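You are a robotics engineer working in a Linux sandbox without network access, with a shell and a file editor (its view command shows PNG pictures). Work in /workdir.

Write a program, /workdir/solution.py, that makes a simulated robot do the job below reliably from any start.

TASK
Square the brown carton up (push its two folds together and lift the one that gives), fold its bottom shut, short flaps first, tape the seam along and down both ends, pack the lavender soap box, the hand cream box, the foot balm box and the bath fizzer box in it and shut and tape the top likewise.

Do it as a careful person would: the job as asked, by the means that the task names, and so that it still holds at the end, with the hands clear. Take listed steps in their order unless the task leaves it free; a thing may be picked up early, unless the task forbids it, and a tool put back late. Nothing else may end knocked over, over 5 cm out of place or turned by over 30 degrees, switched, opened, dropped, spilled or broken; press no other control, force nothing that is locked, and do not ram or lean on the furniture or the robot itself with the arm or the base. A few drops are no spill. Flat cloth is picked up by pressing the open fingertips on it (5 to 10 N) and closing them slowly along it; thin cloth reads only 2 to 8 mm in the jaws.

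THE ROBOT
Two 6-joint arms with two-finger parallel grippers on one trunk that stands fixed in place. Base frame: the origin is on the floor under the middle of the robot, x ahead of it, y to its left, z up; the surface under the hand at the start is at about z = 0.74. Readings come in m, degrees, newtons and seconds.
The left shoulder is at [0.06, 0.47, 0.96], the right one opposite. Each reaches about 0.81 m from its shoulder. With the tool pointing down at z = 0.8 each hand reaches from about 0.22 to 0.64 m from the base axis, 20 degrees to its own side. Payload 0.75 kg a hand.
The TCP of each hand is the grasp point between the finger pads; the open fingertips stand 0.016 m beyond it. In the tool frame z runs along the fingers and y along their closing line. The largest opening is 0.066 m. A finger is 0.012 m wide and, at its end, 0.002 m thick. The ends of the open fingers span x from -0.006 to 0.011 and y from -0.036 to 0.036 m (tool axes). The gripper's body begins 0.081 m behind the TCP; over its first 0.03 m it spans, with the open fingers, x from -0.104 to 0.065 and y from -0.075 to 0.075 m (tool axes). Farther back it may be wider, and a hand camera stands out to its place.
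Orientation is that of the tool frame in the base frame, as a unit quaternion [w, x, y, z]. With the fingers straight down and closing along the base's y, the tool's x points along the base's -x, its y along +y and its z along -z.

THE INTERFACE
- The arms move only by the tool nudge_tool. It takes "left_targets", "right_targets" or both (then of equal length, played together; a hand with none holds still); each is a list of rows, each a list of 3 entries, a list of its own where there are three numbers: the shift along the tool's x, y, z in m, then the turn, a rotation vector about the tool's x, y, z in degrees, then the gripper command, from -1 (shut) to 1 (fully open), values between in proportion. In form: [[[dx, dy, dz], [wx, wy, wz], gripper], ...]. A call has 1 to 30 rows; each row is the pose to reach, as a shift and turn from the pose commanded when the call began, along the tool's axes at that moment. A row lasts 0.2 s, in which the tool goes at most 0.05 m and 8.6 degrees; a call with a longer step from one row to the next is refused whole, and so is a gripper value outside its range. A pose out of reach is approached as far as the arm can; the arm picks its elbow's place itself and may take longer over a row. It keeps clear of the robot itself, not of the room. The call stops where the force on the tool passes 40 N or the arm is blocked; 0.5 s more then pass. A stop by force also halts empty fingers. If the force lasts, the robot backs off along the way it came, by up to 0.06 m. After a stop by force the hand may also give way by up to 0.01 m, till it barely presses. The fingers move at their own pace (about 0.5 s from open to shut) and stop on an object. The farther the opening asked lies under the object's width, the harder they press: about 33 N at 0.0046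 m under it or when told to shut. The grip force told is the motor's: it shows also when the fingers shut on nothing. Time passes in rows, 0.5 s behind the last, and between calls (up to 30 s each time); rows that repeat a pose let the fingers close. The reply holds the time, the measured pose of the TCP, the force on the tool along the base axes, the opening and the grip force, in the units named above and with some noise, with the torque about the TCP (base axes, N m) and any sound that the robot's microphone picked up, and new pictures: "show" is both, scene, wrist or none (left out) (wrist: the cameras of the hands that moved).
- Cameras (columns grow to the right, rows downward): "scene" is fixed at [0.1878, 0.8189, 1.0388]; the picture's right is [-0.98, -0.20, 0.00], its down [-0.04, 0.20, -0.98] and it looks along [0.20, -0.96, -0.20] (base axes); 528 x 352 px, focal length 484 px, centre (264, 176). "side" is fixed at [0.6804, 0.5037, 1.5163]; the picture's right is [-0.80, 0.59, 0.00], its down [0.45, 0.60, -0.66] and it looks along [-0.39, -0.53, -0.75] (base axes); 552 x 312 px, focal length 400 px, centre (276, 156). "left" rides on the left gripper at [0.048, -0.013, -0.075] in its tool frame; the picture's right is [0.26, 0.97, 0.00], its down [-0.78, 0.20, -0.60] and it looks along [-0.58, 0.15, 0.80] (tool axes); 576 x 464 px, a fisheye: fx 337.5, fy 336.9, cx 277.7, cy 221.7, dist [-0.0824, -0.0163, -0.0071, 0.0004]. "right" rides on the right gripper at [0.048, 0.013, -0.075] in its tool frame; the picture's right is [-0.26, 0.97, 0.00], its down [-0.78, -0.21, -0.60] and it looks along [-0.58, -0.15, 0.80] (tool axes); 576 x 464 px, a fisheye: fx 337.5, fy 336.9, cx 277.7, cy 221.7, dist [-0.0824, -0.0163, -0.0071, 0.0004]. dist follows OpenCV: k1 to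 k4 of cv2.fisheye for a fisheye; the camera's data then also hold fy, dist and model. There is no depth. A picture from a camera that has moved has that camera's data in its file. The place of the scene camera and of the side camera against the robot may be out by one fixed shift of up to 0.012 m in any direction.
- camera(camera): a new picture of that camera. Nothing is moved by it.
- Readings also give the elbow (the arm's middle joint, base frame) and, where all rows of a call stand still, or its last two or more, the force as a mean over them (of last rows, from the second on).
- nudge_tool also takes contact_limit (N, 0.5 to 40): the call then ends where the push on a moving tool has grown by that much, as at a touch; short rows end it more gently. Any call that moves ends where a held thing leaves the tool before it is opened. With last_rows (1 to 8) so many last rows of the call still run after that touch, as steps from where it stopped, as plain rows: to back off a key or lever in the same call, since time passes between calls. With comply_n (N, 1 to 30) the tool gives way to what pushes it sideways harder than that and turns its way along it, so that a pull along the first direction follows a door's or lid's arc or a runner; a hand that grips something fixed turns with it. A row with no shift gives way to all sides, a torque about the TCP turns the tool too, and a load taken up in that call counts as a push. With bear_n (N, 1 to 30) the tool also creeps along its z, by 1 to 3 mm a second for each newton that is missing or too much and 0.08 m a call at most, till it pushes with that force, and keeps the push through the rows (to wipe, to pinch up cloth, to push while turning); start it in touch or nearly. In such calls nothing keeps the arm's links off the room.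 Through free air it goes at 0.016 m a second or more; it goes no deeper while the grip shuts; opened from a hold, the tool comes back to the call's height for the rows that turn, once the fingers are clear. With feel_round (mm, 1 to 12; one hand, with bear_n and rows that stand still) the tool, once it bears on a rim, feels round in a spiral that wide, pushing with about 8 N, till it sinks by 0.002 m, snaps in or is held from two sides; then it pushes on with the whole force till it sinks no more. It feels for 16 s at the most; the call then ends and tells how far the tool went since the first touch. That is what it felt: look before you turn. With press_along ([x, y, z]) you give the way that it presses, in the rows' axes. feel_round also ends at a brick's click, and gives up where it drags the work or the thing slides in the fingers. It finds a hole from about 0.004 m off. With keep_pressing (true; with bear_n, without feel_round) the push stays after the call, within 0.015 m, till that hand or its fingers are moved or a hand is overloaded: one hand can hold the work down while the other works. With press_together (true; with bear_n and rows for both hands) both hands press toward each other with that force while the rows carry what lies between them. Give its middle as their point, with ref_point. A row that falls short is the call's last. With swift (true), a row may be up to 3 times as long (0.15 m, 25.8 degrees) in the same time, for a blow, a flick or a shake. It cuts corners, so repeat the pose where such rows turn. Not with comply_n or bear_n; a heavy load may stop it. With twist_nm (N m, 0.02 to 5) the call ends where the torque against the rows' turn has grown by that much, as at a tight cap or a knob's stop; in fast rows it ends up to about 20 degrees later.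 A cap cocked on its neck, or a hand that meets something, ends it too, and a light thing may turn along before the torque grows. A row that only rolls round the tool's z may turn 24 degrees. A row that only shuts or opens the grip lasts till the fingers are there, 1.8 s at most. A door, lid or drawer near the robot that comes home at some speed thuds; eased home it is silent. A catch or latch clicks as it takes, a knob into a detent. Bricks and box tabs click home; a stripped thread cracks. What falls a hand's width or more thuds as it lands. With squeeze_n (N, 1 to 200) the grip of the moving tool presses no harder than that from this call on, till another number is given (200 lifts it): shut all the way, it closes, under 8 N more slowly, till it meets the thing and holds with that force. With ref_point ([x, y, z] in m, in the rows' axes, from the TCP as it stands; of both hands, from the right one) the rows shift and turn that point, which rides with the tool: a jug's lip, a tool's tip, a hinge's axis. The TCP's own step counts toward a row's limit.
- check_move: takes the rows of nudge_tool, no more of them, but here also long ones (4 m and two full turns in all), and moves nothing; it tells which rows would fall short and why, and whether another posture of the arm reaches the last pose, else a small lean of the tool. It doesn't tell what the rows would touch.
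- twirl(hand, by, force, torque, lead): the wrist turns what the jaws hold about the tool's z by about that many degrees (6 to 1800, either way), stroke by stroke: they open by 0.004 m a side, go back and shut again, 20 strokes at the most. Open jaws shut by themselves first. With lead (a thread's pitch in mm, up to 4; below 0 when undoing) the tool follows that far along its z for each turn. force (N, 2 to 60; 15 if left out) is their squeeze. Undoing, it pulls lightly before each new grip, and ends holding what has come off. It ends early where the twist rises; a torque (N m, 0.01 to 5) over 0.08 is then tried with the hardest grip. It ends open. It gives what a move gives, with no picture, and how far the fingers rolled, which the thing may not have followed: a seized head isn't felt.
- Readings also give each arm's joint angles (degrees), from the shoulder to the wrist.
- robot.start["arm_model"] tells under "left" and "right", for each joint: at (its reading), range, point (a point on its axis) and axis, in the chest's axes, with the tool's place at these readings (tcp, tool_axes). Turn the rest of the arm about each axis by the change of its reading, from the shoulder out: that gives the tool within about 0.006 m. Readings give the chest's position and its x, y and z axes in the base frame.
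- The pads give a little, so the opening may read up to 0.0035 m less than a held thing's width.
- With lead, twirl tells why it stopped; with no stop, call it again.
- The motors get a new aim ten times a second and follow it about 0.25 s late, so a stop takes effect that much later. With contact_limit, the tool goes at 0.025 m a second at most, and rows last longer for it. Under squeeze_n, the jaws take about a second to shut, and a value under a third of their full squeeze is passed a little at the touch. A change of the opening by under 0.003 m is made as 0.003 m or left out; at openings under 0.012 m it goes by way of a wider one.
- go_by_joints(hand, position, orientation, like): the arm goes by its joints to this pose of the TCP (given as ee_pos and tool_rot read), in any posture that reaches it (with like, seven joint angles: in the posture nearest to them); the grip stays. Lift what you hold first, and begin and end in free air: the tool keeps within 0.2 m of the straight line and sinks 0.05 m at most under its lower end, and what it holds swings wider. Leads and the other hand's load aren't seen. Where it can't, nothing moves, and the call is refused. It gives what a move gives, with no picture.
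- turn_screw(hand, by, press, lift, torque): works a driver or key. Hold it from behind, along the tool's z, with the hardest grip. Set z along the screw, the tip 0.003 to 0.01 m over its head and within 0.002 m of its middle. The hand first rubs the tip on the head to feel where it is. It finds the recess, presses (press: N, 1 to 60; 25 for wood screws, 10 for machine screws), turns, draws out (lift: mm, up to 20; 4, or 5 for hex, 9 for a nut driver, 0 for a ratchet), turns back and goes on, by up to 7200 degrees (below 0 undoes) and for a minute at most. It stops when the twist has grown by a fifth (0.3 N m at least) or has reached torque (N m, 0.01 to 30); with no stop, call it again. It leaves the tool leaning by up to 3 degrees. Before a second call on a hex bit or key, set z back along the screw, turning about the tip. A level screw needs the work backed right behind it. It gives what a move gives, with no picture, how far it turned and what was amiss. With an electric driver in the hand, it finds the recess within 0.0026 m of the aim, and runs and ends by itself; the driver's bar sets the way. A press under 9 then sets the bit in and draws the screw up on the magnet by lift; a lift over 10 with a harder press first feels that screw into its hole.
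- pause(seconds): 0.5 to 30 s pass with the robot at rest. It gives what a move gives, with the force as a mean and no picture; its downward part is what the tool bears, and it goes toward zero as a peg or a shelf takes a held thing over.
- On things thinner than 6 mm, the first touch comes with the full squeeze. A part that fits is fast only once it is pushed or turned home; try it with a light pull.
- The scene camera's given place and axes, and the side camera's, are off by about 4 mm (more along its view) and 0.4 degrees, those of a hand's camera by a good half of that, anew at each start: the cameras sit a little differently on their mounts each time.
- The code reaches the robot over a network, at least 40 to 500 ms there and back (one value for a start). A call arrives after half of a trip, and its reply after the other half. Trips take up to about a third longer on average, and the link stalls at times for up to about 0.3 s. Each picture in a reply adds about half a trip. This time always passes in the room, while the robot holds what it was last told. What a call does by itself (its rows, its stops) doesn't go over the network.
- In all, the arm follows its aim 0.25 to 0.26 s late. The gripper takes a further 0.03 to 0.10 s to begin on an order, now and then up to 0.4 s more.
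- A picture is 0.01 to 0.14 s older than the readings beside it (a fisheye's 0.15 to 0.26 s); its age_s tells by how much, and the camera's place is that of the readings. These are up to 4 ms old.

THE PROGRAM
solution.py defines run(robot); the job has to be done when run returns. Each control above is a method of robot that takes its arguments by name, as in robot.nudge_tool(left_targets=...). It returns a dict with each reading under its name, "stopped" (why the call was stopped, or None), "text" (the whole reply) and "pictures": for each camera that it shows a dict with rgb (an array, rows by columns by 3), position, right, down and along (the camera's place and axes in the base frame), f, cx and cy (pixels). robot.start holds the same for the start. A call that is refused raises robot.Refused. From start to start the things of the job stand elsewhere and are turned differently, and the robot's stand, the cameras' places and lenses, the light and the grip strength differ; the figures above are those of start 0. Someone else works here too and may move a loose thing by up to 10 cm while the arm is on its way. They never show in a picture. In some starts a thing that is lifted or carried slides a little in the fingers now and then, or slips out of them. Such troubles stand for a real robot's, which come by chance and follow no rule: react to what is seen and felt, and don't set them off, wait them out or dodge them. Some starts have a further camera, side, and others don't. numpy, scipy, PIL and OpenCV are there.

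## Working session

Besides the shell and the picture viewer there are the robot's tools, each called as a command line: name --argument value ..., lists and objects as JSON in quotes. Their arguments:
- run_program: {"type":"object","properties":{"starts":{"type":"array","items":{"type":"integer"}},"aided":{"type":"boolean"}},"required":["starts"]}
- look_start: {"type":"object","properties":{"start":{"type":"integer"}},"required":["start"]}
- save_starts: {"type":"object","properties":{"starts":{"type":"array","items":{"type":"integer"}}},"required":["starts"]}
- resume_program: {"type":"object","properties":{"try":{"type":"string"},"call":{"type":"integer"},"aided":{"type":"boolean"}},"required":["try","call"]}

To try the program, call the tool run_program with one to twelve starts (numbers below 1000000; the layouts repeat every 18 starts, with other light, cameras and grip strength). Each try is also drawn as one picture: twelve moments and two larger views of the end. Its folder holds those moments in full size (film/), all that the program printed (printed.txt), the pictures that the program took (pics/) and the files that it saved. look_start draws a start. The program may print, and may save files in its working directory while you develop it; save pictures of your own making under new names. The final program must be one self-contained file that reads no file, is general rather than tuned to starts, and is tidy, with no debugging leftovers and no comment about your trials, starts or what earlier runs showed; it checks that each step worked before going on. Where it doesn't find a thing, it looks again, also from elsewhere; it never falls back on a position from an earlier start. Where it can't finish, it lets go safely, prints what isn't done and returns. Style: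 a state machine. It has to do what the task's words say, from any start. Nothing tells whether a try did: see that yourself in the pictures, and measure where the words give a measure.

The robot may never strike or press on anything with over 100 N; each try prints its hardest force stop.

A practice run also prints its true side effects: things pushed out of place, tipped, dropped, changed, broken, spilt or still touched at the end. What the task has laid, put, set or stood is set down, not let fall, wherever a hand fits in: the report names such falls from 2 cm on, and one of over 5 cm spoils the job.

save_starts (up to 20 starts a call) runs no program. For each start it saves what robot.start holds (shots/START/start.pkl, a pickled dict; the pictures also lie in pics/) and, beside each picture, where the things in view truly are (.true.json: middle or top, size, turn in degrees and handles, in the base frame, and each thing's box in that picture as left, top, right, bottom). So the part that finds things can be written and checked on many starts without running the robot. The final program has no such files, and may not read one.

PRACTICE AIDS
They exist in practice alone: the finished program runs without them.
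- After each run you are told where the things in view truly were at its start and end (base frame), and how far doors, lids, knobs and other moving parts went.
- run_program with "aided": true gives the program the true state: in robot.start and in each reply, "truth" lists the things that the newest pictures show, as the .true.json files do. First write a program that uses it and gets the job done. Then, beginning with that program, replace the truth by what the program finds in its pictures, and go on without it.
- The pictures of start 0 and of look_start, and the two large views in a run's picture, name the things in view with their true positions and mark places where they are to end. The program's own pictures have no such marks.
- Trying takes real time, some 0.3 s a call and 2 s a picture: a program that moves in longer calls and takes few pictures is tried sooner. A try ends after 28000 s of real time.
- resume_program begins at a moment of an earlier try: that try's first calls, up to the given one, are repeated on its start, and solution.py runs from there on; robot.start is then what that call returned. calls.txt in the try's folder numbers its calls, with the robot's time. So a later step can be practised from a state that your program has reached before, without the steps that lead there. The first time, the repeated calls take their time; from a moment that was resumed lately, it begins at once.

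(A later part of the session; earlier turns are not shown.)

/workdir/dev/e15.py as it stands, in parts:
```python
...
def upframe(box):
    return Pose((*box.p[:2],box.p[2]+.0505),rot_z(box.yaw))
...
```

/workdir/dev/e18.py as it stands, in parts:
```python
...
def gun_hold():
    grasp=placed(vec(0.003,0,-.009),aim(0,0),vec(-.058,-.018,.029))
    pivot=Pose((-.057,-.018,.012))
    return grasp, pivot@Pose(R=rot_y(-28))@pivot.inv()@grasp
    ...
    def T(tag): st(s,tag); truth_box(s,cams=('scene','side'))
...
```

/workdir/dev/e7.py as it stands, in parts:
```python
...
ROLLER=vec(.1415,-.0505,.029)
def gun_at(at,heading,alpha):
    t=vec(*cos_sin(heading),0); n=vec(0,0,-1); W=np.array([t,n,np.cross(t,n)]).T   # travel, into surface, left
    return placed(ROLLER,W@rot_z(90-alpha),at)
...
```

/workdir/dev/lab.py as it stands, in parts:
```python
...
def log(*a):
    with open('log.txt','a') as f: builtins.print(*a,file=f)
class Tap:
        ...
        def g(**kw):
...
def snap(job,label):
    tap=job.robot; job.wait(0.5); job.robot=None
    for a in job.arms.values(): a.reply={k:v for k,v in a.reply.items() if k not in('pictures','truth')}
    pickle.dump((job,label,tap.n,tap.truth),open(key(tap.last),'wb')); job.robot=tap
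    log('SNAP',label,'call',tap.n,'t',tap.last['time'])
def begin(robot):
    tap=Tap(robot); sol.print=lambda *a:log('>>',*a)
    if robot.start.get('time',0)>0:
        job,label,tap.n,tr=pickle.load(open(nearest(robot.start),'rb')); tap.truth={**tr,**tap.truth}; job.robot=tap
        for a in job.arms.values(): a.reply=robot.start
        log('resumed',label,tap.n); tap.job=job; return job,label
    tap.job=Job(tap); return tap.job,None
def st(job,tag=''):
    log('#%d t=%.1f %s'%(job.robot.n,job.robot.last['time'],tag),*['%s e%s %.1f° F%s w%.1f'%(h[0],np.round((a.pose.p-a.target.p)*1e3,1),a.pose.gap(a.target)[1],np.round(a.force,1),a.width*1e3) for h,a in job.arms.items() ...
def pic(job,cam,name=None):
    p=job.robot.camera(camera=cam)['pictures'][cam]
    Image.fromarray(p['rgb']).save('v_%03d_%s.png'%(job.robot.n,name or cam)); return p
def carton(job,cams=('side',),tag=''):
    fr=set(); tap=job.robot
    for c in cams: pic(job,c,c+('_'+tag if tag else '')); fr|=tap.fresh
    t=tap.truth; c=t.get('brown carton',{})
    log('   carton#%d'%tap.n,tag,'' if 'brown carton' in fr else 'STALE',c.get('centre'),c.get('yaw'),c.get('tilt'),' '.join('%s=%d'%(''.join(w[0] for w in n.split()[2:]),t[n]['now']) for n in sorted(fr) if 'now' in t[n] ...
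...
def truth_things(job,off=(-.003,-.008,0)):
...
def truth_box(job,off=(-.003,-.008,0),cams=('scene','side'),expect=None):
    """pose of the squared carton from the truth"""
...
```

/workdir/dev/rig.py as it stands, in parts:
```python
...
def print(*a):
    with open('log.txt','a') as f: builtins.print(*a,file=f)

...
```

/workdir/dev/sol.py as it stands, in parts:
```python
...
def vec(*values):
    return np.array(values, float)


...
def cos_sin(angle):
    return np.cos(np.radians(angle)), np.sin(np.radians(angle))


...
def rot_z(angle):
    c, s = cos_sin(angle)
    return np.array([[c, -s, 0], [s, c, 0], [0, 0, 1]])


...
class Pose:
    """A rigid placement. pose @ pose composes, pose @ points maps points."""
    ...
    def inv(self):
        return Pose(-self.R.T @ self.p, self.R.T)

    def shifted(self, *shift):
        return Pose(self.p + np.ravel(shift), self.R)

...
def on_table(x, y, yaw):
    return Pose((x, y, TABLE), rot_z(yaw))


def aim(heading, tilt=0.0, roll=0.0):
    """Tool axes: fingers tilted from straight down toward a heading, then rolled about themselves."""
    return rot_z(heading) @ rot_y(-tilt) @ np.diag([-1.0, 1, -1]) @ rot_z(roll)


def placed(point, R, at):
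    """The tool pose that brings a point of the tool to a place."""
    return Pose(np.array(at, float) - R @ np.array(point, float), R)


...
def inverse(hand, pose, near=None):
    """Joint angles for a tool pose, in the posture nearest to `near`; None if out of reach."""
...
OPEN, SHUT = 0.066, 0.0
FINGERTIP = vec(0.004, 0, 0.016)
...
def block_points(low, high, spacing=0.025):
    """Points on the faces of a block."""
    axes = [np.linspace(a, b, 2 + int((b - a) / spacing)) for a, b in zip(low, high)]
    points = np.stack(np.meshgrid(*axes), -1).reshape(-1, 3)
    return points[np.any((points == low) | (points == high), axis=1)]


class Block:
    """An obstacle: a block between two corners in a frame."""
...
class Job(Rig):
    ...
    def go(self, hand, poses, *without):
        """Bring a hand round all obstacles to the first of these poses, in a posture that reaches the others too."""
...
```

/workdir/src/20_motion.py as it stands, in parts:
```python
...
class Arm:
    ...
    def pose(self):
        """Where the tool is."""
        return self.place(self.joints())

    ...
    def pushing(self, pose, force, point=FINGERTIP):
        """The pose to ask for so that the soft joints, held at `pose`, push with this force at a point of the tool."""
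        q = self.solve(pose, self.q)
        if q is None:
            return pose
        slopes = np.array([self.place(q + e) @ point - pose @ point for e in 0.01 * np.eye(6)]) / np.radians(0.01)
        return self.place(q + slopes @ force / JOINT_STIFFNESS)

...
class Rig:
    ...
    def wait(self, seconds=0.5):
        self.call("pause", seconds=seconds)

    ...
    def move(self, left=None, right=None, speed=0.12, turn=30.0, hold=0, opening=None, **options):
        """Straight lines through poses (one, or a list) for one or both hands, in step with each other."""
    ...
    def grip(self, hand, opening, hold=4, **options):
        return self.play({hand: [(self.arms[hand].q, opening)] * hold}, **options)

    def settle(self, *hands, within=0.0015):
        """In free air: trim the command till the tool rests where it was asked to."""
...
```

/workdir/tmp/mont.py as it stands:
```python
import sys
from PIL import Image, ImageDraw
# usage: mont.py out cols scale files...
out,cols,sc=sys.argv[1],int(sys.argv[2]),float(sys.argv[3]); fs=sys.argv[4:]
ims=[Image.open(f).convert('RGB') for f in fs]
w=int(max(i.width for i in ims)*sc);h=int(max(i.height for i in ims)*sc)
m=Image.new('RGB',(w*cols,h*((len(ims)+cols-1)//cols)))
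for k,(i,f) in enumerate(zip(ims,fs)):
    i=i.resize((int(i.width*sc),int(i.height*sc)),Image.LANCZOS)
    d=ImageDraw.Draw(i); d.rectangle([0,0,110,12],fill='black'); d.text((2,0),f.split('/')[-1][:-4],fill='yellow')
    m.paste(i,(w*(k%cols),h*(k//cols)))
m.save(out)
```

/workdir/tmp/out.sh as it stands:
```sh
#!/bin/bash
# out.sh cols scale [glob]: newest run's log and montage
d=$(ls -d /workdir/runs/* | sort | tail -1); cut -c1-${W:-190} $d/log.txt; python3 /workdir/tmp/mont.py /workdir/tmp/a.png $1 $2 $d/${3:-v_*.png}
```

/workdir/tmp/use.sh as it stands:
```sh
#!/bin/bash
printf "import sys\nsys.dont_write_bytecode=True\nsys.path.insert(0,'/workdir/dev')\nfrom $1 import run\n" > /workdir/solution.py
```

```bash
cd /workdir && W=170 tmp/out.sh 3 0.75 'v_*scene.png'
```

```text
resumed long 193
   box#204 [ 0.373 -0.05   0.861] yaw -179.9 up [ 0.002 -0.002 -1.   ] rms 1.3 bbf=0 btf=0 bw=92 fbf=1 ftf=0 lbf=95 lw=87 rbf=98 rtf=0 rw=87
left [-42.161  12.394  98.737 -43.001  46.546  71.937]
right [ 27.461   7.423 106.526  46.992  54.369 -87.153]
#213 t=420.1 35 l e[17.   9.2 -6.4] 2.1° F[-3.7 11.1  1.4] w0.0 r e[ 11.  -11.4   1.8] 1.8° F[-3.1 -8.7  3.8] w0.0
   box#215 [ 0.374 -0.051  0.861] yaw 179.8 up [-0.003  0.002 -1.   ] rms 1.4 bbf=28 btf=0 bw=92 fbf=30 ftf=0 lbf=95 ltf=0 lw=87 rbf=98 rw=87
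#216 t=423.4 90 l e[10.  -3.3 15.5] 2.4° F[ 1.   3.5 16.7] w0.0 r e[ 8.1  2.  14.1] 1.9° F[ 0.8 -2.3 12.2] w0.0
   box#218 [ 0.372 -0.053  0.861] yaw -179.5 up [-0.003  0.001 -1.   ] rms 0.9 bbf=90 btf=2 bw=91 fbf=90 ftf=0 lbf=96 ltf=0 lw=89 rbf=98 rw=89
#220 t=436.5 hard l e[13.6 -9.3 33. ] 4.8° F[ 3.3 -1.3 24.1] w0.0 r e[12.3  7.4 28.3] 4.3° F[ 3.8  1.5 20.8] w0.0
   box#222 [ 0.372 -0.053  0.861] yaw -179.5 up [-0.003  0.001 -1.   ] rms 1.0 bbf=91 btf=2 bw=91 fbf=91 ftf=0 lbf=106 ltf=0 lw=89 rbf=108 rw=89
#224 t=442.6 back l e[ -0.4  -3.1 -11. ] 1.5° F[ 0.7 -1.4 -2.8] w0.0 r e[ 0.8  1.7 -3. ] 0.5° F[ 0.6  0.9 -2.1] w0.0
   box#226 [ 0.367 -0.054  0.861] yaw -179.2 up [-0.002  0.    -1.   ] rms 0.8 bbf=53 btf=0 bw=90 fbf=53 ftf=0 lbf=96 ltf=0 lw=89 rbf=98 rw=89
   box#228 [ 0.367 -0.054  0.861] yaw -179.2 up [-0.002  0.    -1.   ] rms 0.8 bbf=53 btf=0 bw=90 fbf=53 ftf=0 lbf=96 ltf=0 lw=89 rbf=98 rw=89
SNAP tape call 229 t 446.1
```

View /workdir/tmp/a.png

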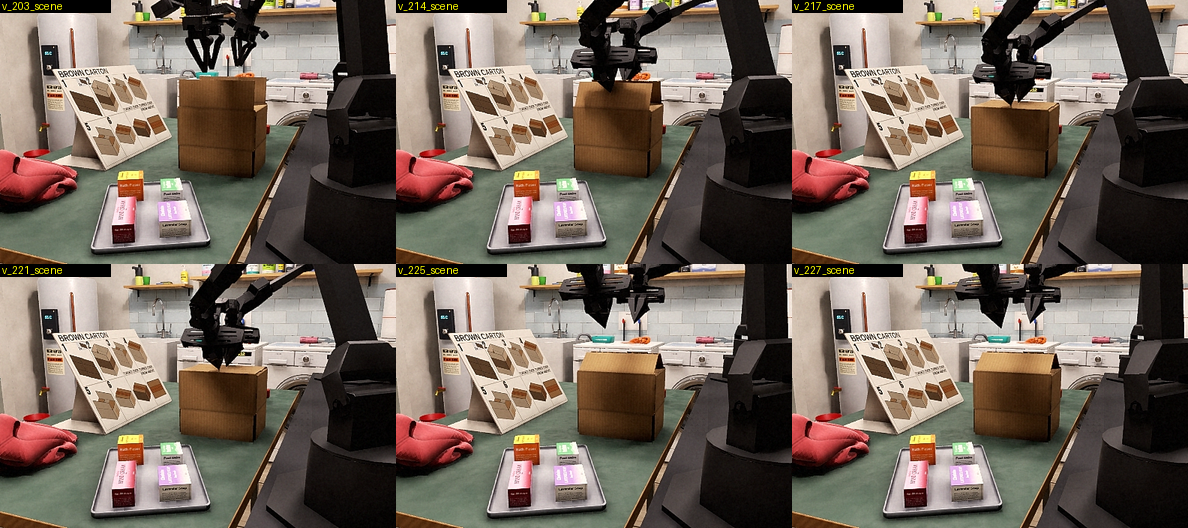

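```bash
cd /workdir
ls runs/013_start1/*.png runs/012_start1/*.png runs/011*/*.png 2>/dev/null | head -40; cat dev/e9.py
```

```text
runs/011_start1/film.png
runs/011_start1/v_g0.png
runs/012_start1/film.png
runs/012_start1/v_g1.png
runs/012_start1/v_g2.png
runs/012_start1/v_g3.png
runs/012_start1/v_g4.png
runs/012_start1/v_g5.png
runs/013_start1/film.png
runs/013_start1/v_057_right.png
runs/013_start1/v_062_right.png
runs/013_start1/v_064_right.png
runs/013_start1/v_065_gripped.png
runs/013_start1/v_067_lifted.png
runs/013_start1/v_068_right.png
runs/013_start1/v_073_upright.png
runs/013_start1/v_074_right.png
runs/013_start1/v_076_left.png
from lab import *
from e7 import gun_at, gtruth, ROLLER
def run(robot):
    s,label=begin(robot); F=s.flat
    piv=Pose((-.057,-.018,.012)); hold=piv@Pose(R=rot_y(-28))@piv.inv()@s.hold
    def S(tag):
        st(s,tag); log('     roller',F.inv()@((s.right.pose@hold.inv())@ROLLER))
    s.move(left=PARKED['left'],speed=.2)
    def stroke(tag,a,b,alpha,deep):
        a,b=F@vec(*a,0),F@vec(*b,0); h=np.degrees(np.arctan2(*(b-a)[1::-1]))
        P=lambda p,z:gun_at(p+(0,0,z),h,alpha)@hold
        s.swing('right',[s.right.solve(P(a,.08),s.right.q)]); log(s.right.q)
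        s.move(right=P(a,.03),speed=.06)
        s.move(right=P(a,.022-deep),speed=.02,hold=5); S(tag+' press')
        s.move(right=P(b,.022-deep),speed=.03,hold=1); S(tag+' end'); pic(s,'scene',tag)
        s.move(right=P(b,.08),speed=.04); carton(s,('scene',),tag+'up')
    stroke('wall',(.02,.03),(-.04,-.03),-45,.022)
    stroke('flap',(.22,-.06),(.16,-.11),-45,.022)
    stroke('steep',(.02,.0),(-.06,0),20,.012)
```

```bash
cd /workdir && python3 tmp/mont.py tmp/a.png 3 0.95 runs/012_start1/v_g*.png runs/013_start1/v_074_right.png runs/013_start1/v_076_left.png runs/013_start1/v_073_upright.png
```

```text
(no output)
```

View /workdir/tmp/a.png

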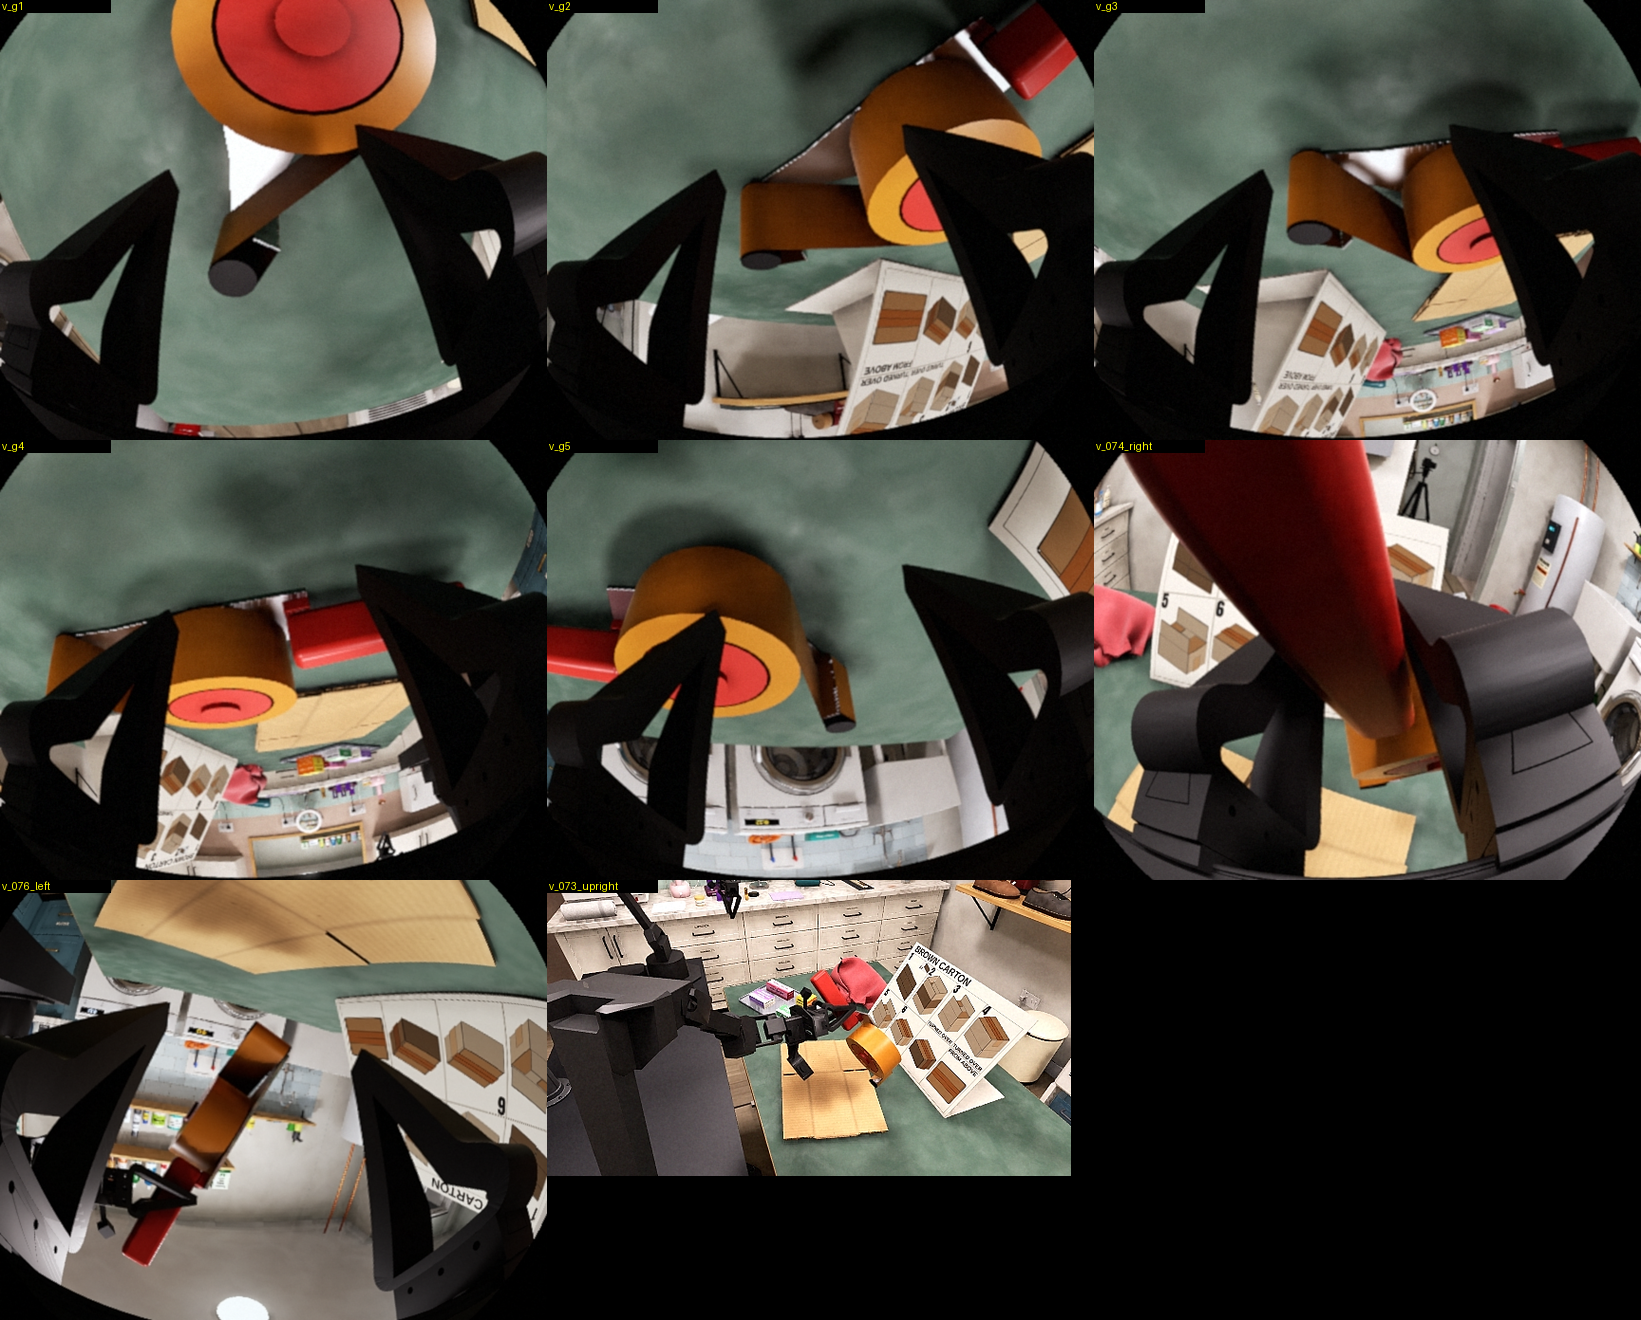

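```bash
cd /workdir && grep -E "lifted|upright|gripped" runs/013_start1/log.txt | cut -c1-170; cat > dev/e19.py <<'E'
from lab import *
from e15 import upframe
from e18 import gun_hold
from e7 import gun_at, ROLLER
GUN_POINTS=np.vstack([block_points(*c,.03) for c in (((-.154,-.03,.01),(-.03,-.007,.048)),((-.02,-.047,0),(.09,.063,.058)),((.09,-.063,0),(.154,-.025,.058)))])
def run(robot):
    s,label=begin(robot); truth_things(s)
    box=s.box; U=upframe(box); s.things['carton']=[Block(box,(-.104,-.074,-.1),(.104,.074,.121))]
    G=on_table(.47-.003,-.43-.008,0); grasp,hold=gun_hold(); T=G@grasp
    s.grip('right',OPEN,1); s.go('right',[T@Pose((0,0,-.08)),T]); s.settle('right')
    s.move(right=T,speed=.05); s.settle('right'); s.grip('right',SHUT,6); st(s,'gripped')
    s.move(right=T.shifted(0,0,.12),speed=.05,hold=2); st(s,'lifted'); s.wait(1); st(s)
    del s.things['tape gun']; s.right.load=hold.inv()@GUN_POINTS
    P=lambda x,z,psi:gun_at(U@vec(x,0,z),U.yaw,psi)@hold
    s.go('right',[P(-.15,.05,0),P(-.116,-.04,0),P(-.1,.016,-20),P(0,.016,-45),P(.116,-.04,-60)]); s.wait(); st(s,'ready'); log(s.right.q)
    s.settle('right'); st(s,'settled'); log(s.right.trim)
    RL=aim(-50,38,0)
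    L=lambda x,z,f=0:s.left.pushing(placed(FINGERTIP,RL,U@vec(x,0,.007+z)),vec(0,0,-f))
    s.grip('left',OPEN,1); s.go('left',[L(.06,.07),L(.06,0)]); s.settle('left')
    s.move(left=[L(.06,.03,3),L(.06,0,14)],speed=.04,hold=1); st(s,'held'); truth_box(s)
    pic(s,'left'); pic(s,'right'); log(s.robot.truth['tape gun']); g=s.right.pose@hold.inv(); log(g@vec(0,0,.029)+(.003,.008,0),g@vec(-.094,-.018,.029)+(.003,.008,0))
    s.hold=hold; snap(s,'stroke')
E
python3 dev/fake.py e19 446.1; grep -E "^\[" /tmp/fake/log.txt; tmp/use.sh e19
```

```text
#63 t=153.2 gripped l e[ 0.4 -2.2 -1.3] 0.6° F[ 1.4 -2.3 -0.3] w66.0 r e[ 0.2  0.7 -0.4] 0.2° F[-1.1 -0.2  2.9] w21.8
   gun gripped fresh {'name': 'tape gun', 'centre': [0.47, -0.43, 0.769], 'size': [0.307, 0.125, 0.058], 'yaw': 0.0, 'tilt': 0, 'foot_top_z': [0.74, 0.798], 'handles': [[
#66 t=157.5 lifted l e[ 0.2 -2.2 -1.1] 0.6° F[ 1.2 -0.1  0.7] w66.0 r e[-1.3 -1.4 -4.6] 0.6° F[ 1.3  0.3 -5.8] w21.8
   gun lifted fresh {'name': 'tape gun', 'centre': [0.469, -0.432, 0.835], 'size': [0.307, 0.125, 0.058], 'yaw': 0.0, 'tilt': 29, 'foot_top_z': [0.731, 0.938], 'handles':
#72 t=170.8 upright l e[-0.2 -2.  -0.8] 0.6° F[ 1.6 -0.1  0.2] w66.0 r e[0.8 2.3 3.7] 3.1° F[-0.5 -0.8 -1.8] w21.8
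   gun upright fresh {'name': 'tape gun', 'centre': [0.451, -0.213, 0.987], 'size': [0.307, 0.125, 0.058], 'yaw': -38.0, 'tilt': 114, 'foot_top_z': [0.824, 1.149], 'handlTraceback (most recent call last):
  File "/workdir/dev/fake.py", line 52, in <module>
    f=Fake(sys.argv[2]); t0=f.r['time']; m.run(f); print('dry run ok, %.0f s'%(f.r['time']-t0))
                                         ~~~~~^^^
  File "/workdir/dev/e19.py", line 15, in run
    s.go('right',[P(-.15,.05,0),P(-.116,-.04,0),P(-.1,.016,-20),P(0,.016,-45),P(.116,-.04,-60)]); s.wait(); st(s,'ready'); log(s.right.q)
    ~~~~^^^^^^^^^^^^^^^^^^^^^^^^^^^^^^^^^^^^^^^^^^^^^^^^^^^^^^^^^^^^^^^^^^^^^^^^^^^^^^^^^^^^^^^^
  File "/workdir/dev/sol.py", line 797, in go
    raise Trouble(f"the {hand} hand finds no way to {np.round(poses[0].p, 3)}")
sol.Trouble: the right hand finds no way to [ 0.549 -0.042  1.162]
```

```bash
cd /workdir && cat > tmp/k2.py <<'E'
import sys; sys.path.insert(0,'/workdir/dev'); sys.dont_write_bytecode=True
from lab import *
from e18 import gun_hold
from e7 import gun_at
grasp,hold=gun_hold()
for cy,yaw in ((-.054,180),(-.054,165),(-.054,150),(-.054,135)):
  U=Pose((.367,cy,.9115),rot_z(yaw)); print(yaw); near=None
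  for x,z,psi in ((-.15,.05,0),(-.116,-.04,45),(-.116,-.04,20),(-.116,-.04,0),(-.1,.016,-20),(0,.016,-45),(.1,.016,-45),(.116,-.04,-60),(.116,-.04,-90)):
    q=inverse('right',gun_at(U@vec(x,0,z),yaw,psi)@hold,near); near=q if q is not None else near; print('  ',x,z,psi,None if q is None else np.round(q))
E
python3 tmp/k2.py
```

```text
180
   -0.15 0.05 0 None
   -0.116 -0.04 45 None
   -0.116 -0.04 20 None
   -0.116 -0.04 0 [ 29.  34.  57.  59.  64. 103.]
   -0.1 0.016 -20 [36. 12. 83. 58. 46. 87.]
   0 0.016 -45 [ 64. -12. 123. 106.   5.  24.]
   0.1 0.016 -45 [ 85. -17. 128.  88. -15.  49.]
   0.116 -0.04 -60 [101.  -3. 139.  54. -44.  82.]
   0.116 -0.04 -90 [113.  29. 137.  51. -81.  79.]
165
   -0.15 0.05 0 [ 25.  27.  51.  50.  62. 122.]
   -0.116 -0.04 45 None
   -0.116 -0.04 20 [ 21.  40.  53.  63.  66. 121.]
   -0.116 -0.04 0 [ 28.  21.  79.  61.  48. 103.]
   -0.1 0.016 -20 [ 40.   5.  93.  48.  30. 102.]
   0 0.016 -45 [ 74.  -5. 116.  90. -19.  49.]
   0.1 0.016 -45 [ 92.  -3. 113.  95. -35.  49.]
   0.116 -0.04 -60 [103.  13. 117.  76. -53.  67.]
   0.116 -0.04 -90 [110.  37. 112.  67. -77.  62.]
150
   -0.15 0.05 0 [ 25.  12.  75.  45.  46. 127.]
   -0.116 -0.04 45 [ 11.  42.  65.  76.  66. 128.]
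   -0.116 -0.04 20 [ 19.  23.  82.  68.  49. 115.]
   -0.116 -0.04 0 [ 29.  10.  95.  61.  31. 108.]
   -0.1 0.016 -20 [ 46.   0.  98.  11.  18. 145.]
   0 0.016 -45 [ 80.   5. 104. -82.  39. 227.]
   0.1 0.016 -45 [ 93.  13.  93. -77.  51. 226.]
   0.116 -0.04 -60 [101.  28.  91. -90.  62. 234.]
   0.116 -0.04 -90 [ 106.   51.   81. -101.   78.  223.]
135
   -0.15 0.05 0 [ 28.  -0.  91.  30.  32. 146.]
   -0.116 -0.04 45 [  7.  24.  96.  87.  54. 115.]
   -0.116 -0.04 20 [ 19.   9. 103.  75.  34. 112.]
   -0.116 -0.04 0 [ 33.   1. 107.  45.  15. 130.]
   -0.1 0.016 -20 [ 53.  -2. 101. -43.  24. 206.]
   0 0.016 -45 [ 82.  16.  88. -76.  56. 225.]
   0.1 0.016 -45 [ 92.  30.  66. -71.  66. 220.]
   0.116 -0.04 -60 [ 96.  47.  57. -80.  74. 218.]
   0.116 -0.04 -90 [100.  75.  29. -92.  83. 194.]
```

```bash
cd /workdir && sed -i 's/\[P(-.15,.05,0),P(-.116,-.04,0),P(-.1,.016,-20),P(0,.016,-45),P(.116,-.04,-60)\]/[P(-.15,-.03,-4),P(-.116,-.04,0),P(-.1,.016,-20)]/' dev/e19.py; python3 dev/fake.py e19 446.1; grep -E "^\[" /tmp/fake/log.txt
```

```text
dry run ok, 32 s
[ 27.356  44.144  37.767  55.961  69.238 107.265]
[-0.03   0.133 -0.129  0.248  0.096 -0.198]
[ 0.56  -0.043  1.027] [ 0.535 -0.043  1.12 ]
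```

resume_program --try "032_start1" --call 229 --aided true

```text
start 1: the program ran to its end; ended at 495 s after 27 calls; force stops 0; side effects: care carton back bottom is still touched; care carton front bottom is still touched; care gun is still touched; picture: runs/033_start1/film.png
truly, at the start (base frame, m): brown carton middle [0.446, -0.038, 0.742], turned -105.0 degrees; lavender soap box middle [0.355, 0.338, 0.759], turned -62.0 degrees; brown carton inside top [0.403, -0.027, 0.813], turned -105.0 degrees; hand cream box middle [0.432, 0.373, 0.761], turned -62.0 degrees; foot balm box middle [0.416, 0.214, 0.758], turned -62.0 degrees; bath fizzer box middle [0.494, 0.247, 0.769], turned -62.0 degrees; brown carton left bottom flap middle [0.374, 0.012, 0.748], turned to 0.0 degrees (shut 90.0, open 0.0); brown carton front bottom flap middle [0.362, -0.016, 0.742], turned to 0.0 degrees (shut 90.0, open 0.0); brown carton left wall middle [0.454, -0.009, 0.748], turned to 2.0 degrees (shut 90.0, open 0.0); brown carton back bottom flap middle [0.327, -0.152, 0.751], turned to 0.0 degrees (shut 90.0, open 0.0); brown carton back wall middle [0.41, -0.174, 0.751], turned to 178.0 degrees (shut 90.0, open 0.0); brown carton right bottom flap middle [0.323, -0.182, 0.744], turned to -0.0 degrees (shut 90.0, open 0.0); brown carton left top flap middle [0.533, -0.03, 0.748], turned to 0.0 degrees (shut 90.0, open 0.0); brown carton front top flap middle [0.529, -0.06, 0.742], turned to 0.0 degrees (shut 90.0, open 0.0); brown carton right wall middle [0.402, -0.203, 0.744], turned to 2.0 degrees (shut 90.0, open 0.0); brown carton back top flap middle [0.494, -0.196, 0.751], turned to 0.0 degrees (shut 90.0, open 0.0)
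truly, at the end (base frame, m): brown carton middle [0.369, 0.032, 0.861], turned -178.0 degrees; lavender soap box middle [0.355, 0.338, 0.759], turned -62.0 degrees; brown carton inside top [0.37, -0.039, 0.906], turned -178.0 degrees; hand cream box middle [0.432, 0.373, 0.761], turned -62.0 degrees; foot balm box middle [0.416, 0.214, 0.758], turned -62.0 degrees; bath fizzer box middle [0.494, 0.247, 0.769], turned -62.0 degrees; brown carton right bottom flap middle [0.303, -0.042, 0.903], turned to 98.6 degrees (shut 90.0, open 0.0); brown carton front bottom flap middle [0.37, -0.003, 0.912], turned to 89.4 degrees (shut 90.0, open 0.0); brown carton right wall middle [0.267, -0.042, 0.861], turned to 88.9 degrees (shut 90.0, open 0.0); brown carton back bottom flap middle [0.369, -0.076, 0.912], turned to 90.1 degrees (shut 90.0, open 0.0); tape gun middle [0.555, -0.035, 1.019], turned 61.0 degrees; brown carton back wall middle [0.37, -0.111, 0.861], turned to 91.1 degrees (shut 90.0, open 0.0); brown carton left bottom flap middle [0.436, -0.037, 0.904], turned to 96.0 degrees (shut 90.0, open 0.0); brown carton right top flap middle [0.267, -0.042, 0.779], turned to -0.0 degrees (shut 90.0, open 0.0); brown carton front top flap middle [0.369, 0.03, 0.775], turned to 4.5 degrees (shut 90.0, open 0.0); brown carton left wall middle [0.471, -0.037, 0.861], turned to 88.9 degrees (shut 90.0, open 0.0)
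truly, parts that move: brown carton left bottom flap turns from 90 (shut) to 0 (open) degrees: 0 at the start, 0 to 107 on the way, 96 at the end; brown carton front bottom flap turns from 90 (shut) to 0 (open) degrees: 0 at the start, 0 to 91.2 on the way, 89.4 at the end; brown carton left wall turns from 90 (shut) to 0 (open) degrees: 2 at the start, 2 to 89.4 on the way, 88.9 at the end; brown carton back bottom flap turns from 90 (shut) to 0 (open) degrees: 0 at the start, -0.8 to 91.4 on the way, 90.1 at the end; brown carton back wall turns from 90 (shut) to 0 (open) degrees: 178 at the start, 90.6 to 178 on the way, 91.1 at the end; brown carton right bottom flap turns from 90 (shut) to 0 (open) degrees: -0 at the start, -0 to 108.5 on the way, 98.6 at the end; brown carton left top flap turns from 90 (shut) to 0 (open) degrees: 0 at the start, 0 to 0 on the way, -0 at the end; brown carton front top flap turns from 90 (shut) to 0 (open) degrees: 0 at the start, -0.9 to 4.5 on the way, 4.5 at the end
```

```bash
cd /workdir && W=250 tmp/out.sh 2 1
```

```text
resumed tape 229
#236 t=460.4 gripped l e[-0.2 -3.1 -6.5] 1.0° F[ 1.8 -1.  -1. ] w0.0 r e[ 0.1 -0.2 -0.3] 0.4° F[-1.4  0.3  2.7] w21.8
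#237 t=464.0 lifted l e[-0.  -3.  -5.5] 0.9° F[ 2.  -1.3 -1.1] w0.0 r e[-1.1 -2.1 -7.3] 0.8° F[ 0.3  0.9 -6.9] w21.8
#238 t=465.9  l e[-0.  -3.  -5.2] 0.9° F[ 1.6 -0.6 -1.1] w0.0 r e[-0.8 -2.1 -6.8] 0.7° F[ 1.   0.6 -5.8] w21.8
#240 t=472.3 ready l e[-0.4 -2.8 -4.9] 0.9° F[ 1.2 -1.  -0.5] w0.0 r e[  5.4  -2.1 -12.1] 2.3° F[-9.4 -4.2 -6.5] w21.8
[ 27.356  44.144  37.767  55.961  69.238 107.265]
#244 t=477.1 settled l e[-0.3 -2.6 -4.2] 0.8° F[ 0.9 -0.4  0. ] w0.0 r e[  0.4   1.6 -10.8] 0.9° F[14.2  5.7 -2.2] w21.8
[ 0.248 -2.5    2.08   1.153 -1.116 -1.9  ]
#251 t=491.0 held l e[ 2.7 -5.8 30.6] 3.6° F[ 0.5 -2.2  9.4] w65.8 r e[-0.3  1.4 -6.3] 0.6° F[ 6.   2.5 -3.6] w21.8
   box#253 [ 0.366 -0.047  0.861] yaw -178.9 up [ 0.001  0.002 -1.   ] rms 0.9 bbf=89 bw=91 fbf=88 ftf=4 lbf=96 lw=89 rbf=98 rtf=0 rw=89
{'name': 'tape gun', 'centre': [0.555, -0.035, 1.019], 'size': [0.307, 0.125, 0.058], 'yaw': 62.0, 'tilt': 96, 'foot_top_z': [0.859, 1.178], 'handles': [[0.533, -0.046, 1.11]]}
[ 0.559 -0.042  1.02 ] [ 0.536 -0.042  1.113]
SNAP stroke call 256 t 494.7
```

View /workdir/tmp/a.png

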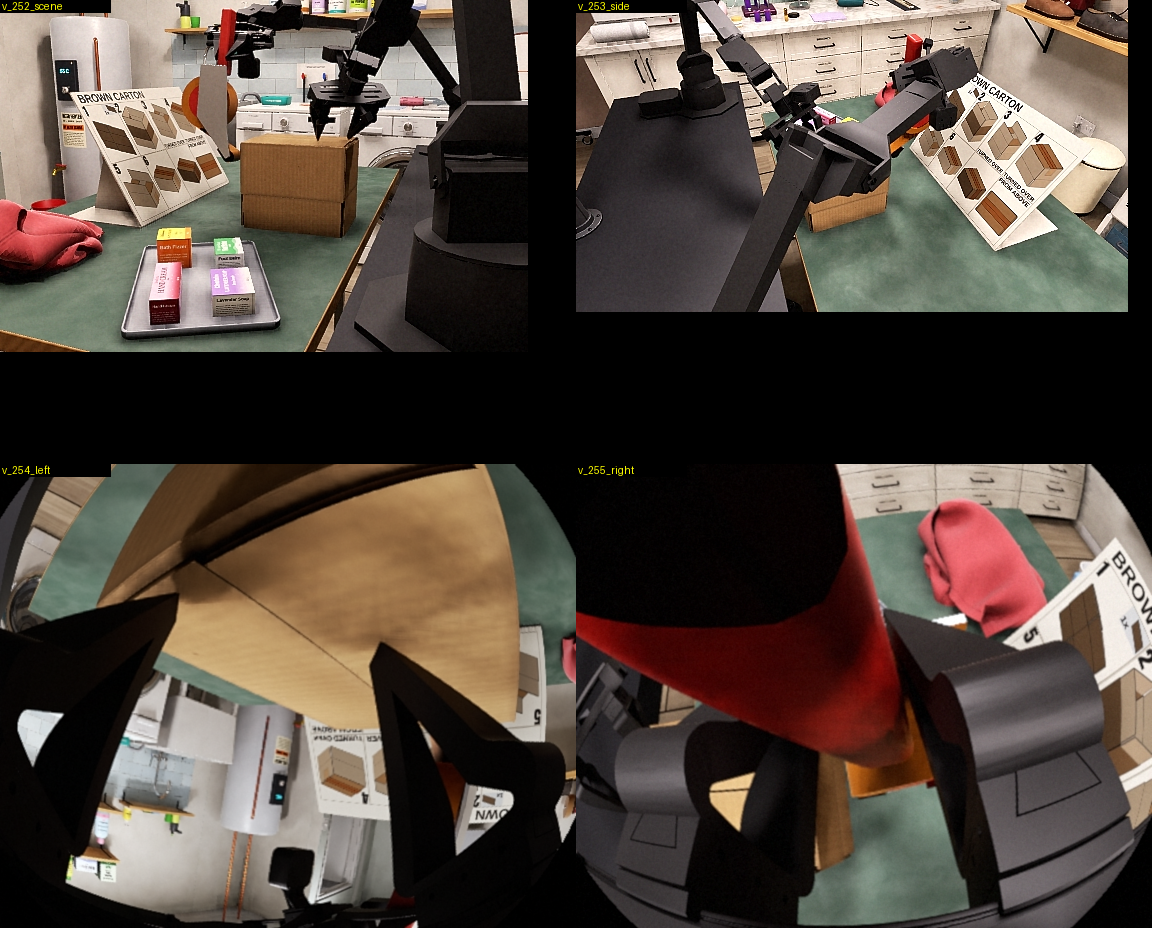

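```bash
cd /workdir
cat > dev/e20.py <<'E'
from lab import *
from e15 import upframe
from e7 import gun_at, ROLLER
def run(robot):
    s,label=begin(robot); hold=s.hold; r=s.right
    U=Pose((.366,-.047-.006,.9115),rot_z(-178.9)); tip=hold.inv()@ROLLER; r.trim=np.zeros(6)
    def P(x,z,psi,fx=0,fz=0):
        p=gun_at(U@vec(x,0,z),U.yaw,psi)@hold
        return r.pushing(r.pushing(p,vec(0,0,3.5),hold.inv()@vec(.02,0,.029)),U.R@vec(fx,0,fz),tip)
    def S(tag,cams=('scene',)):
        st(s,tag); log('     roller',1e3*(U.inv()@(r.pose@tip))); carton(s,cams,tag); log('    ',[n for n in s.robot.fresh if 'carton' not in n and 'box' not in n])
    s.move(right=P(-.13,-.04,0),speed=.03,hold=1); S('near')
    s.move(right=P(-.1155,-.04,0,4),speed=.02,hold=2); S('touch')
    s.move(right=P(-.1155,0,0,4),speed=.02); S('up')
    s.move(right=[P(-.1035-.012*cos_sin(a)[0],.0035+.012*cos_sin(a)[1],-a/9,4*cos_sin(a)[0],-6*cos_sin(a)[1]) for a in (0,30,60,90)],speed=.015); S('edge')
    s.move(right=P(-.03,.0155,-12,0,-6),speed=.03); S('top',('scene','left','right'))
    snap(s,'half')
    s.move(right=P(-.03,.05,-12),speed=.03); S('lift',('scene','side','left'))
E
python3 dev/fake.py e20 494.7; tmp/use.sh e20
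```

```text
dry run ok, 17 s
```

resume_program --try "033_start1" --call 256 --aided true

```text
start 1: the program ran to its end; ended at 519 s after 17 calls; force stops 0; side effects: care carton back bottom is still touched; care carton front bottom is still touched; care gun is still touched; picture: runs/034_start1/film.png
truly, at the start (base frame, m): brown carton middle [0.446, -0.038, 0.742], turned -105.0 degrees; lavender soap box middle [0.355, 0.338, 0.759], turned -62.0 degrees; brown carton inside top [0.403, -0.027, 0.813], turned -105.0 degrees; hand cream box middle [0.432, 0.373, 0.761], turned -62.0 degrees; foot balm box middle [0.416, 0.214, 0.758], turned -62.0 degrees; bath fizzer box middle [0.494, 0.247, 0.769], turned -62.0 degrees; brown carton left bottom flap middle [0.374, 0.012, 0.748], turned to 0.0 degrees (shut 90.0, open 0.0); brown carton front bottom flap middle [0.362, -0.016, 0.742], turned to 0.0 degrees (shut 90.0, open 0.0); brown carton left wall middle [0.454, -0.009, 0.748], turned to 2.0 degrees (shut 90.0, open 0.0); brown carton back bottom flap middle [0.327, -0.152, 0.751], turned to 0.0 degrees (shut 90.0, open 0.0); brown carton back wall middle [0.41, -0.174, 0.751], turned to 178.0 degrees (shut 90.0, open 0.0); brown carton right bottom flap middle [0.323, -0.182, 0.744], turned to -0.0 degrees (shut 90.0, open 0.0); brown carton left top flap middle [0.533, -0.03, 0.748], turned to 0.0 degrees (shut 90.0, open 0.0); brown carton front top flap middle [0.529, -0.06, 0.742], turned to 0.0 degrees (shut 90.0, open 0.0); brown carton right wall middle [0.402, -0.203, 0.744], turned to 2.0 degrees (shut 90.0, open 0.0); brown carton back top flap middle [0.494, -0.196, 0.751], turned to 0.0 degrees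 (shut 90.0, open 0.0)
truly, at the end (base frame, m): brown carton middle [0.367, 0.032, 0.861], turned -178.0 degrees; lavender soap box middle [0.355, 0.338, 0.759], turned -62.0 degrees; brown carton inside top [0.369, -0.039, 0.906], turned -178.0 degrees; hand cream box middle [0.432, 0.373, 0.761], turned -62.0 degrees; foot balm box middle [0.416, 0.214, 0.758], turned -62.0 degrees; bath fizzer box middle [0.494, 0.247, 0.769], turned -62.0 degrees; brown carton right bottom flap middle [0.301, -0.042, 0.903], turned to 98.6 degrees (shut 90.0, open 0.0); brown carton front bottom flap middle [0.368, -0.003, 0.912], turned to 90.6 degrees (shut 90.0, open 0.0); brown carton right wall middle [0.266, -0.043, 0.861], turned to 88.8 degrees (shut 90.0, open 0.0); brown carton back bottom flap middle [0.368, -0.076, 0.912], turned to 90.8 degrees (shut 90.0, open 0.0); tape gun middle [0.419, -0.042, 1.103], turned 15.0 degrees; brown carton back wall middle [0.369, -0.111, 0.861], turned to 91.2 degrees (shut 90.0, open 0.0); brown carton left bottom flap middle [0.434, -0.037, 0.905], turned to 95.9 degrees (shut 90.0, open 0.0); brown carton right top flap middle [0.266, -0.043, 0.779], turned to -0.0 degrees (shut 90.0, open 0.0); brown carton front top flap middle [0.367, 0.03, 0.775], turned to 3.5 degrees (shut 90.0, open 0.0); brown carton back top flap middle [0.369, -0.111, 0.775], turned to 0.4 degrees (shut 90.0, open 0.0)
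truly, parts that move: brown carton left bottom flap turns from 90 (shut) to 0 (open) degrees: 0 at the start, 0 to 95.9 on the way, 95.9 at the end; brown carton front bottom flap turns from 90 (shut) to 0 (open) degrees: 0 at the start, 0 to 90.6 on the way, 90.6 at the end; brown carton left wall turns from 90 (shut) to 0 (open) degrees: 2 at the start, 2 to 89.4 on the way, 88.8 at the end; brown carton back bottom flap turns from 90 (shut) to 0 (open) degrees: 0 at the start, 0 to 90.8 on the way, 90.8 at the end; brown carton back wall turns from 90 (shut) to 0 (open) degrees: 178 at the start, 90.6 to 178 on the way, 91.2 at the end; brown carton right bottom flap turns from 90 (shut) to 0 (open) degrees: -0 at the start, -0 to 98.6 on the way, 98.6 at the end; brown carton left top flap turns from 90 (shut) to 0 (open) degrees: 0 at the start, 0 to 0 on the way, -0 at the end; brown carton front top flap turns from 90 (shut) to 0 (open) degrees: 0 at the start, 0 to 4.5 on the way, 3.5 at the end
```

```bash
cd /workdir && W=250 tmp/out.sh 3 1
```

```text
resumed stroke 256
#257 t=496.1 near l e[ 2.7 -5.8 29.5] 3.6° F[ 0.5 -1.4  9.6] w65.8 r e[ 1.8 -0.2  0.4] 1.0° F[ 3.4  2.  -2.9] w21.8
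     roller [-133.685   -1.386  -29.31 ]
   carton#258 near  [0.369, 0.033, 0.861] -178.0 90 bbf=90 btf=0 bw=91 fbf=89 ftf=4 lw=88 rbf=98 rtf=0 rw=88
     ['tape gun']
#259 t=499.5 touch l e[ 2.6 -5.5 29.2] 3.5° F[-0.2 -0.1  9.2] w66.0 r e[ 15.8 -10.  -17.1] 2.0° F[12.9  5.4 -3.3] w21.8
     roller [-113.783   -0.876  -46.87 ]
   carton#260 touch  [0.368, 0.033, 0.861] -178.0 90 bbf=90 btf=0 bw=91 fbf=90 ftf=4 lw=88 rbf=98 rtf=0 rw=88
     ['tape gun']
#261 t=503.1 up l e[ 2.4 -5.6 29. ] 3.5° F[ 0.3  0.2 10.8] w66.0 r e[ 13.5  -8.4 -11.6] 2.1° F[-5.1 -4.4 -8.2] w21.8
     roller [-113.012   -3.937   -1.15 ]
   carton#262 up  [0.368, 0.033, 0.861] -178.0 90 bbf=90 btf=0 bw=91 fbf=90 ftf=4 lw=88 rbf=98 rtf=0 rw=88
     ['tape gun']
#263 t=507.5 edge l e[ 2.5 -5.6 29. ] 3.5° F[-0.2 -0.5  9.7] w66.0 r e[  9.2  -6.2 -16.8] 2.1° F[11.5  4.2 -3. ] w21.8
     roller [-110.648   16.786   -7.635]
   carton#264 edge  [0.368, 0.033, 0.861] -178.0 90 bbf=90 btf=0 bw=91 fbf=90 ftf=4 lw=88 rbf=98 rtf=0 rw=88
     ['tape gun']
   ! 265 heard: rip, rip
#265 t=511.6 top l e[ 1.5 -5.9 28.9] 3.5° F[-0.2 -1.4 10.4] w66.0 r e[ 2.2 -1.2  2. ] 1.4° F[5.  4.  3.5] w23.3
     roller [-36.901   5.096  11.607]
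   carton#268 top  [0.367, 0.033, 0.861] -178.0 90 bbf=90 btf=0 bw=91 fbf=90 ftf=3 lbf=95 lw=88 rbf=98 rtf=0 rw=88
     ['tape gun']
SNAP half call 269 t 514.8
   ! 270 heard: rip
#270 t=517.4 lift l e[ 1.4 -5.9 28.9] 3.6° F[-0.5  0.3  9.9] w66.0 r e[  2.4   0.2 -13.6] 2.3° F[ 1.   1.3 -7.1] w21.8
     roller [-28.392   1.758  45.525]
   carton#273 lift  [0.367, 0.032, 0.861] -178.0 90 bbf=90 btf=0 bw=91 fbf=90 ftf=3 lbf=95 rbf=98 rtf=0 rw=88
     ['tape gun']
```

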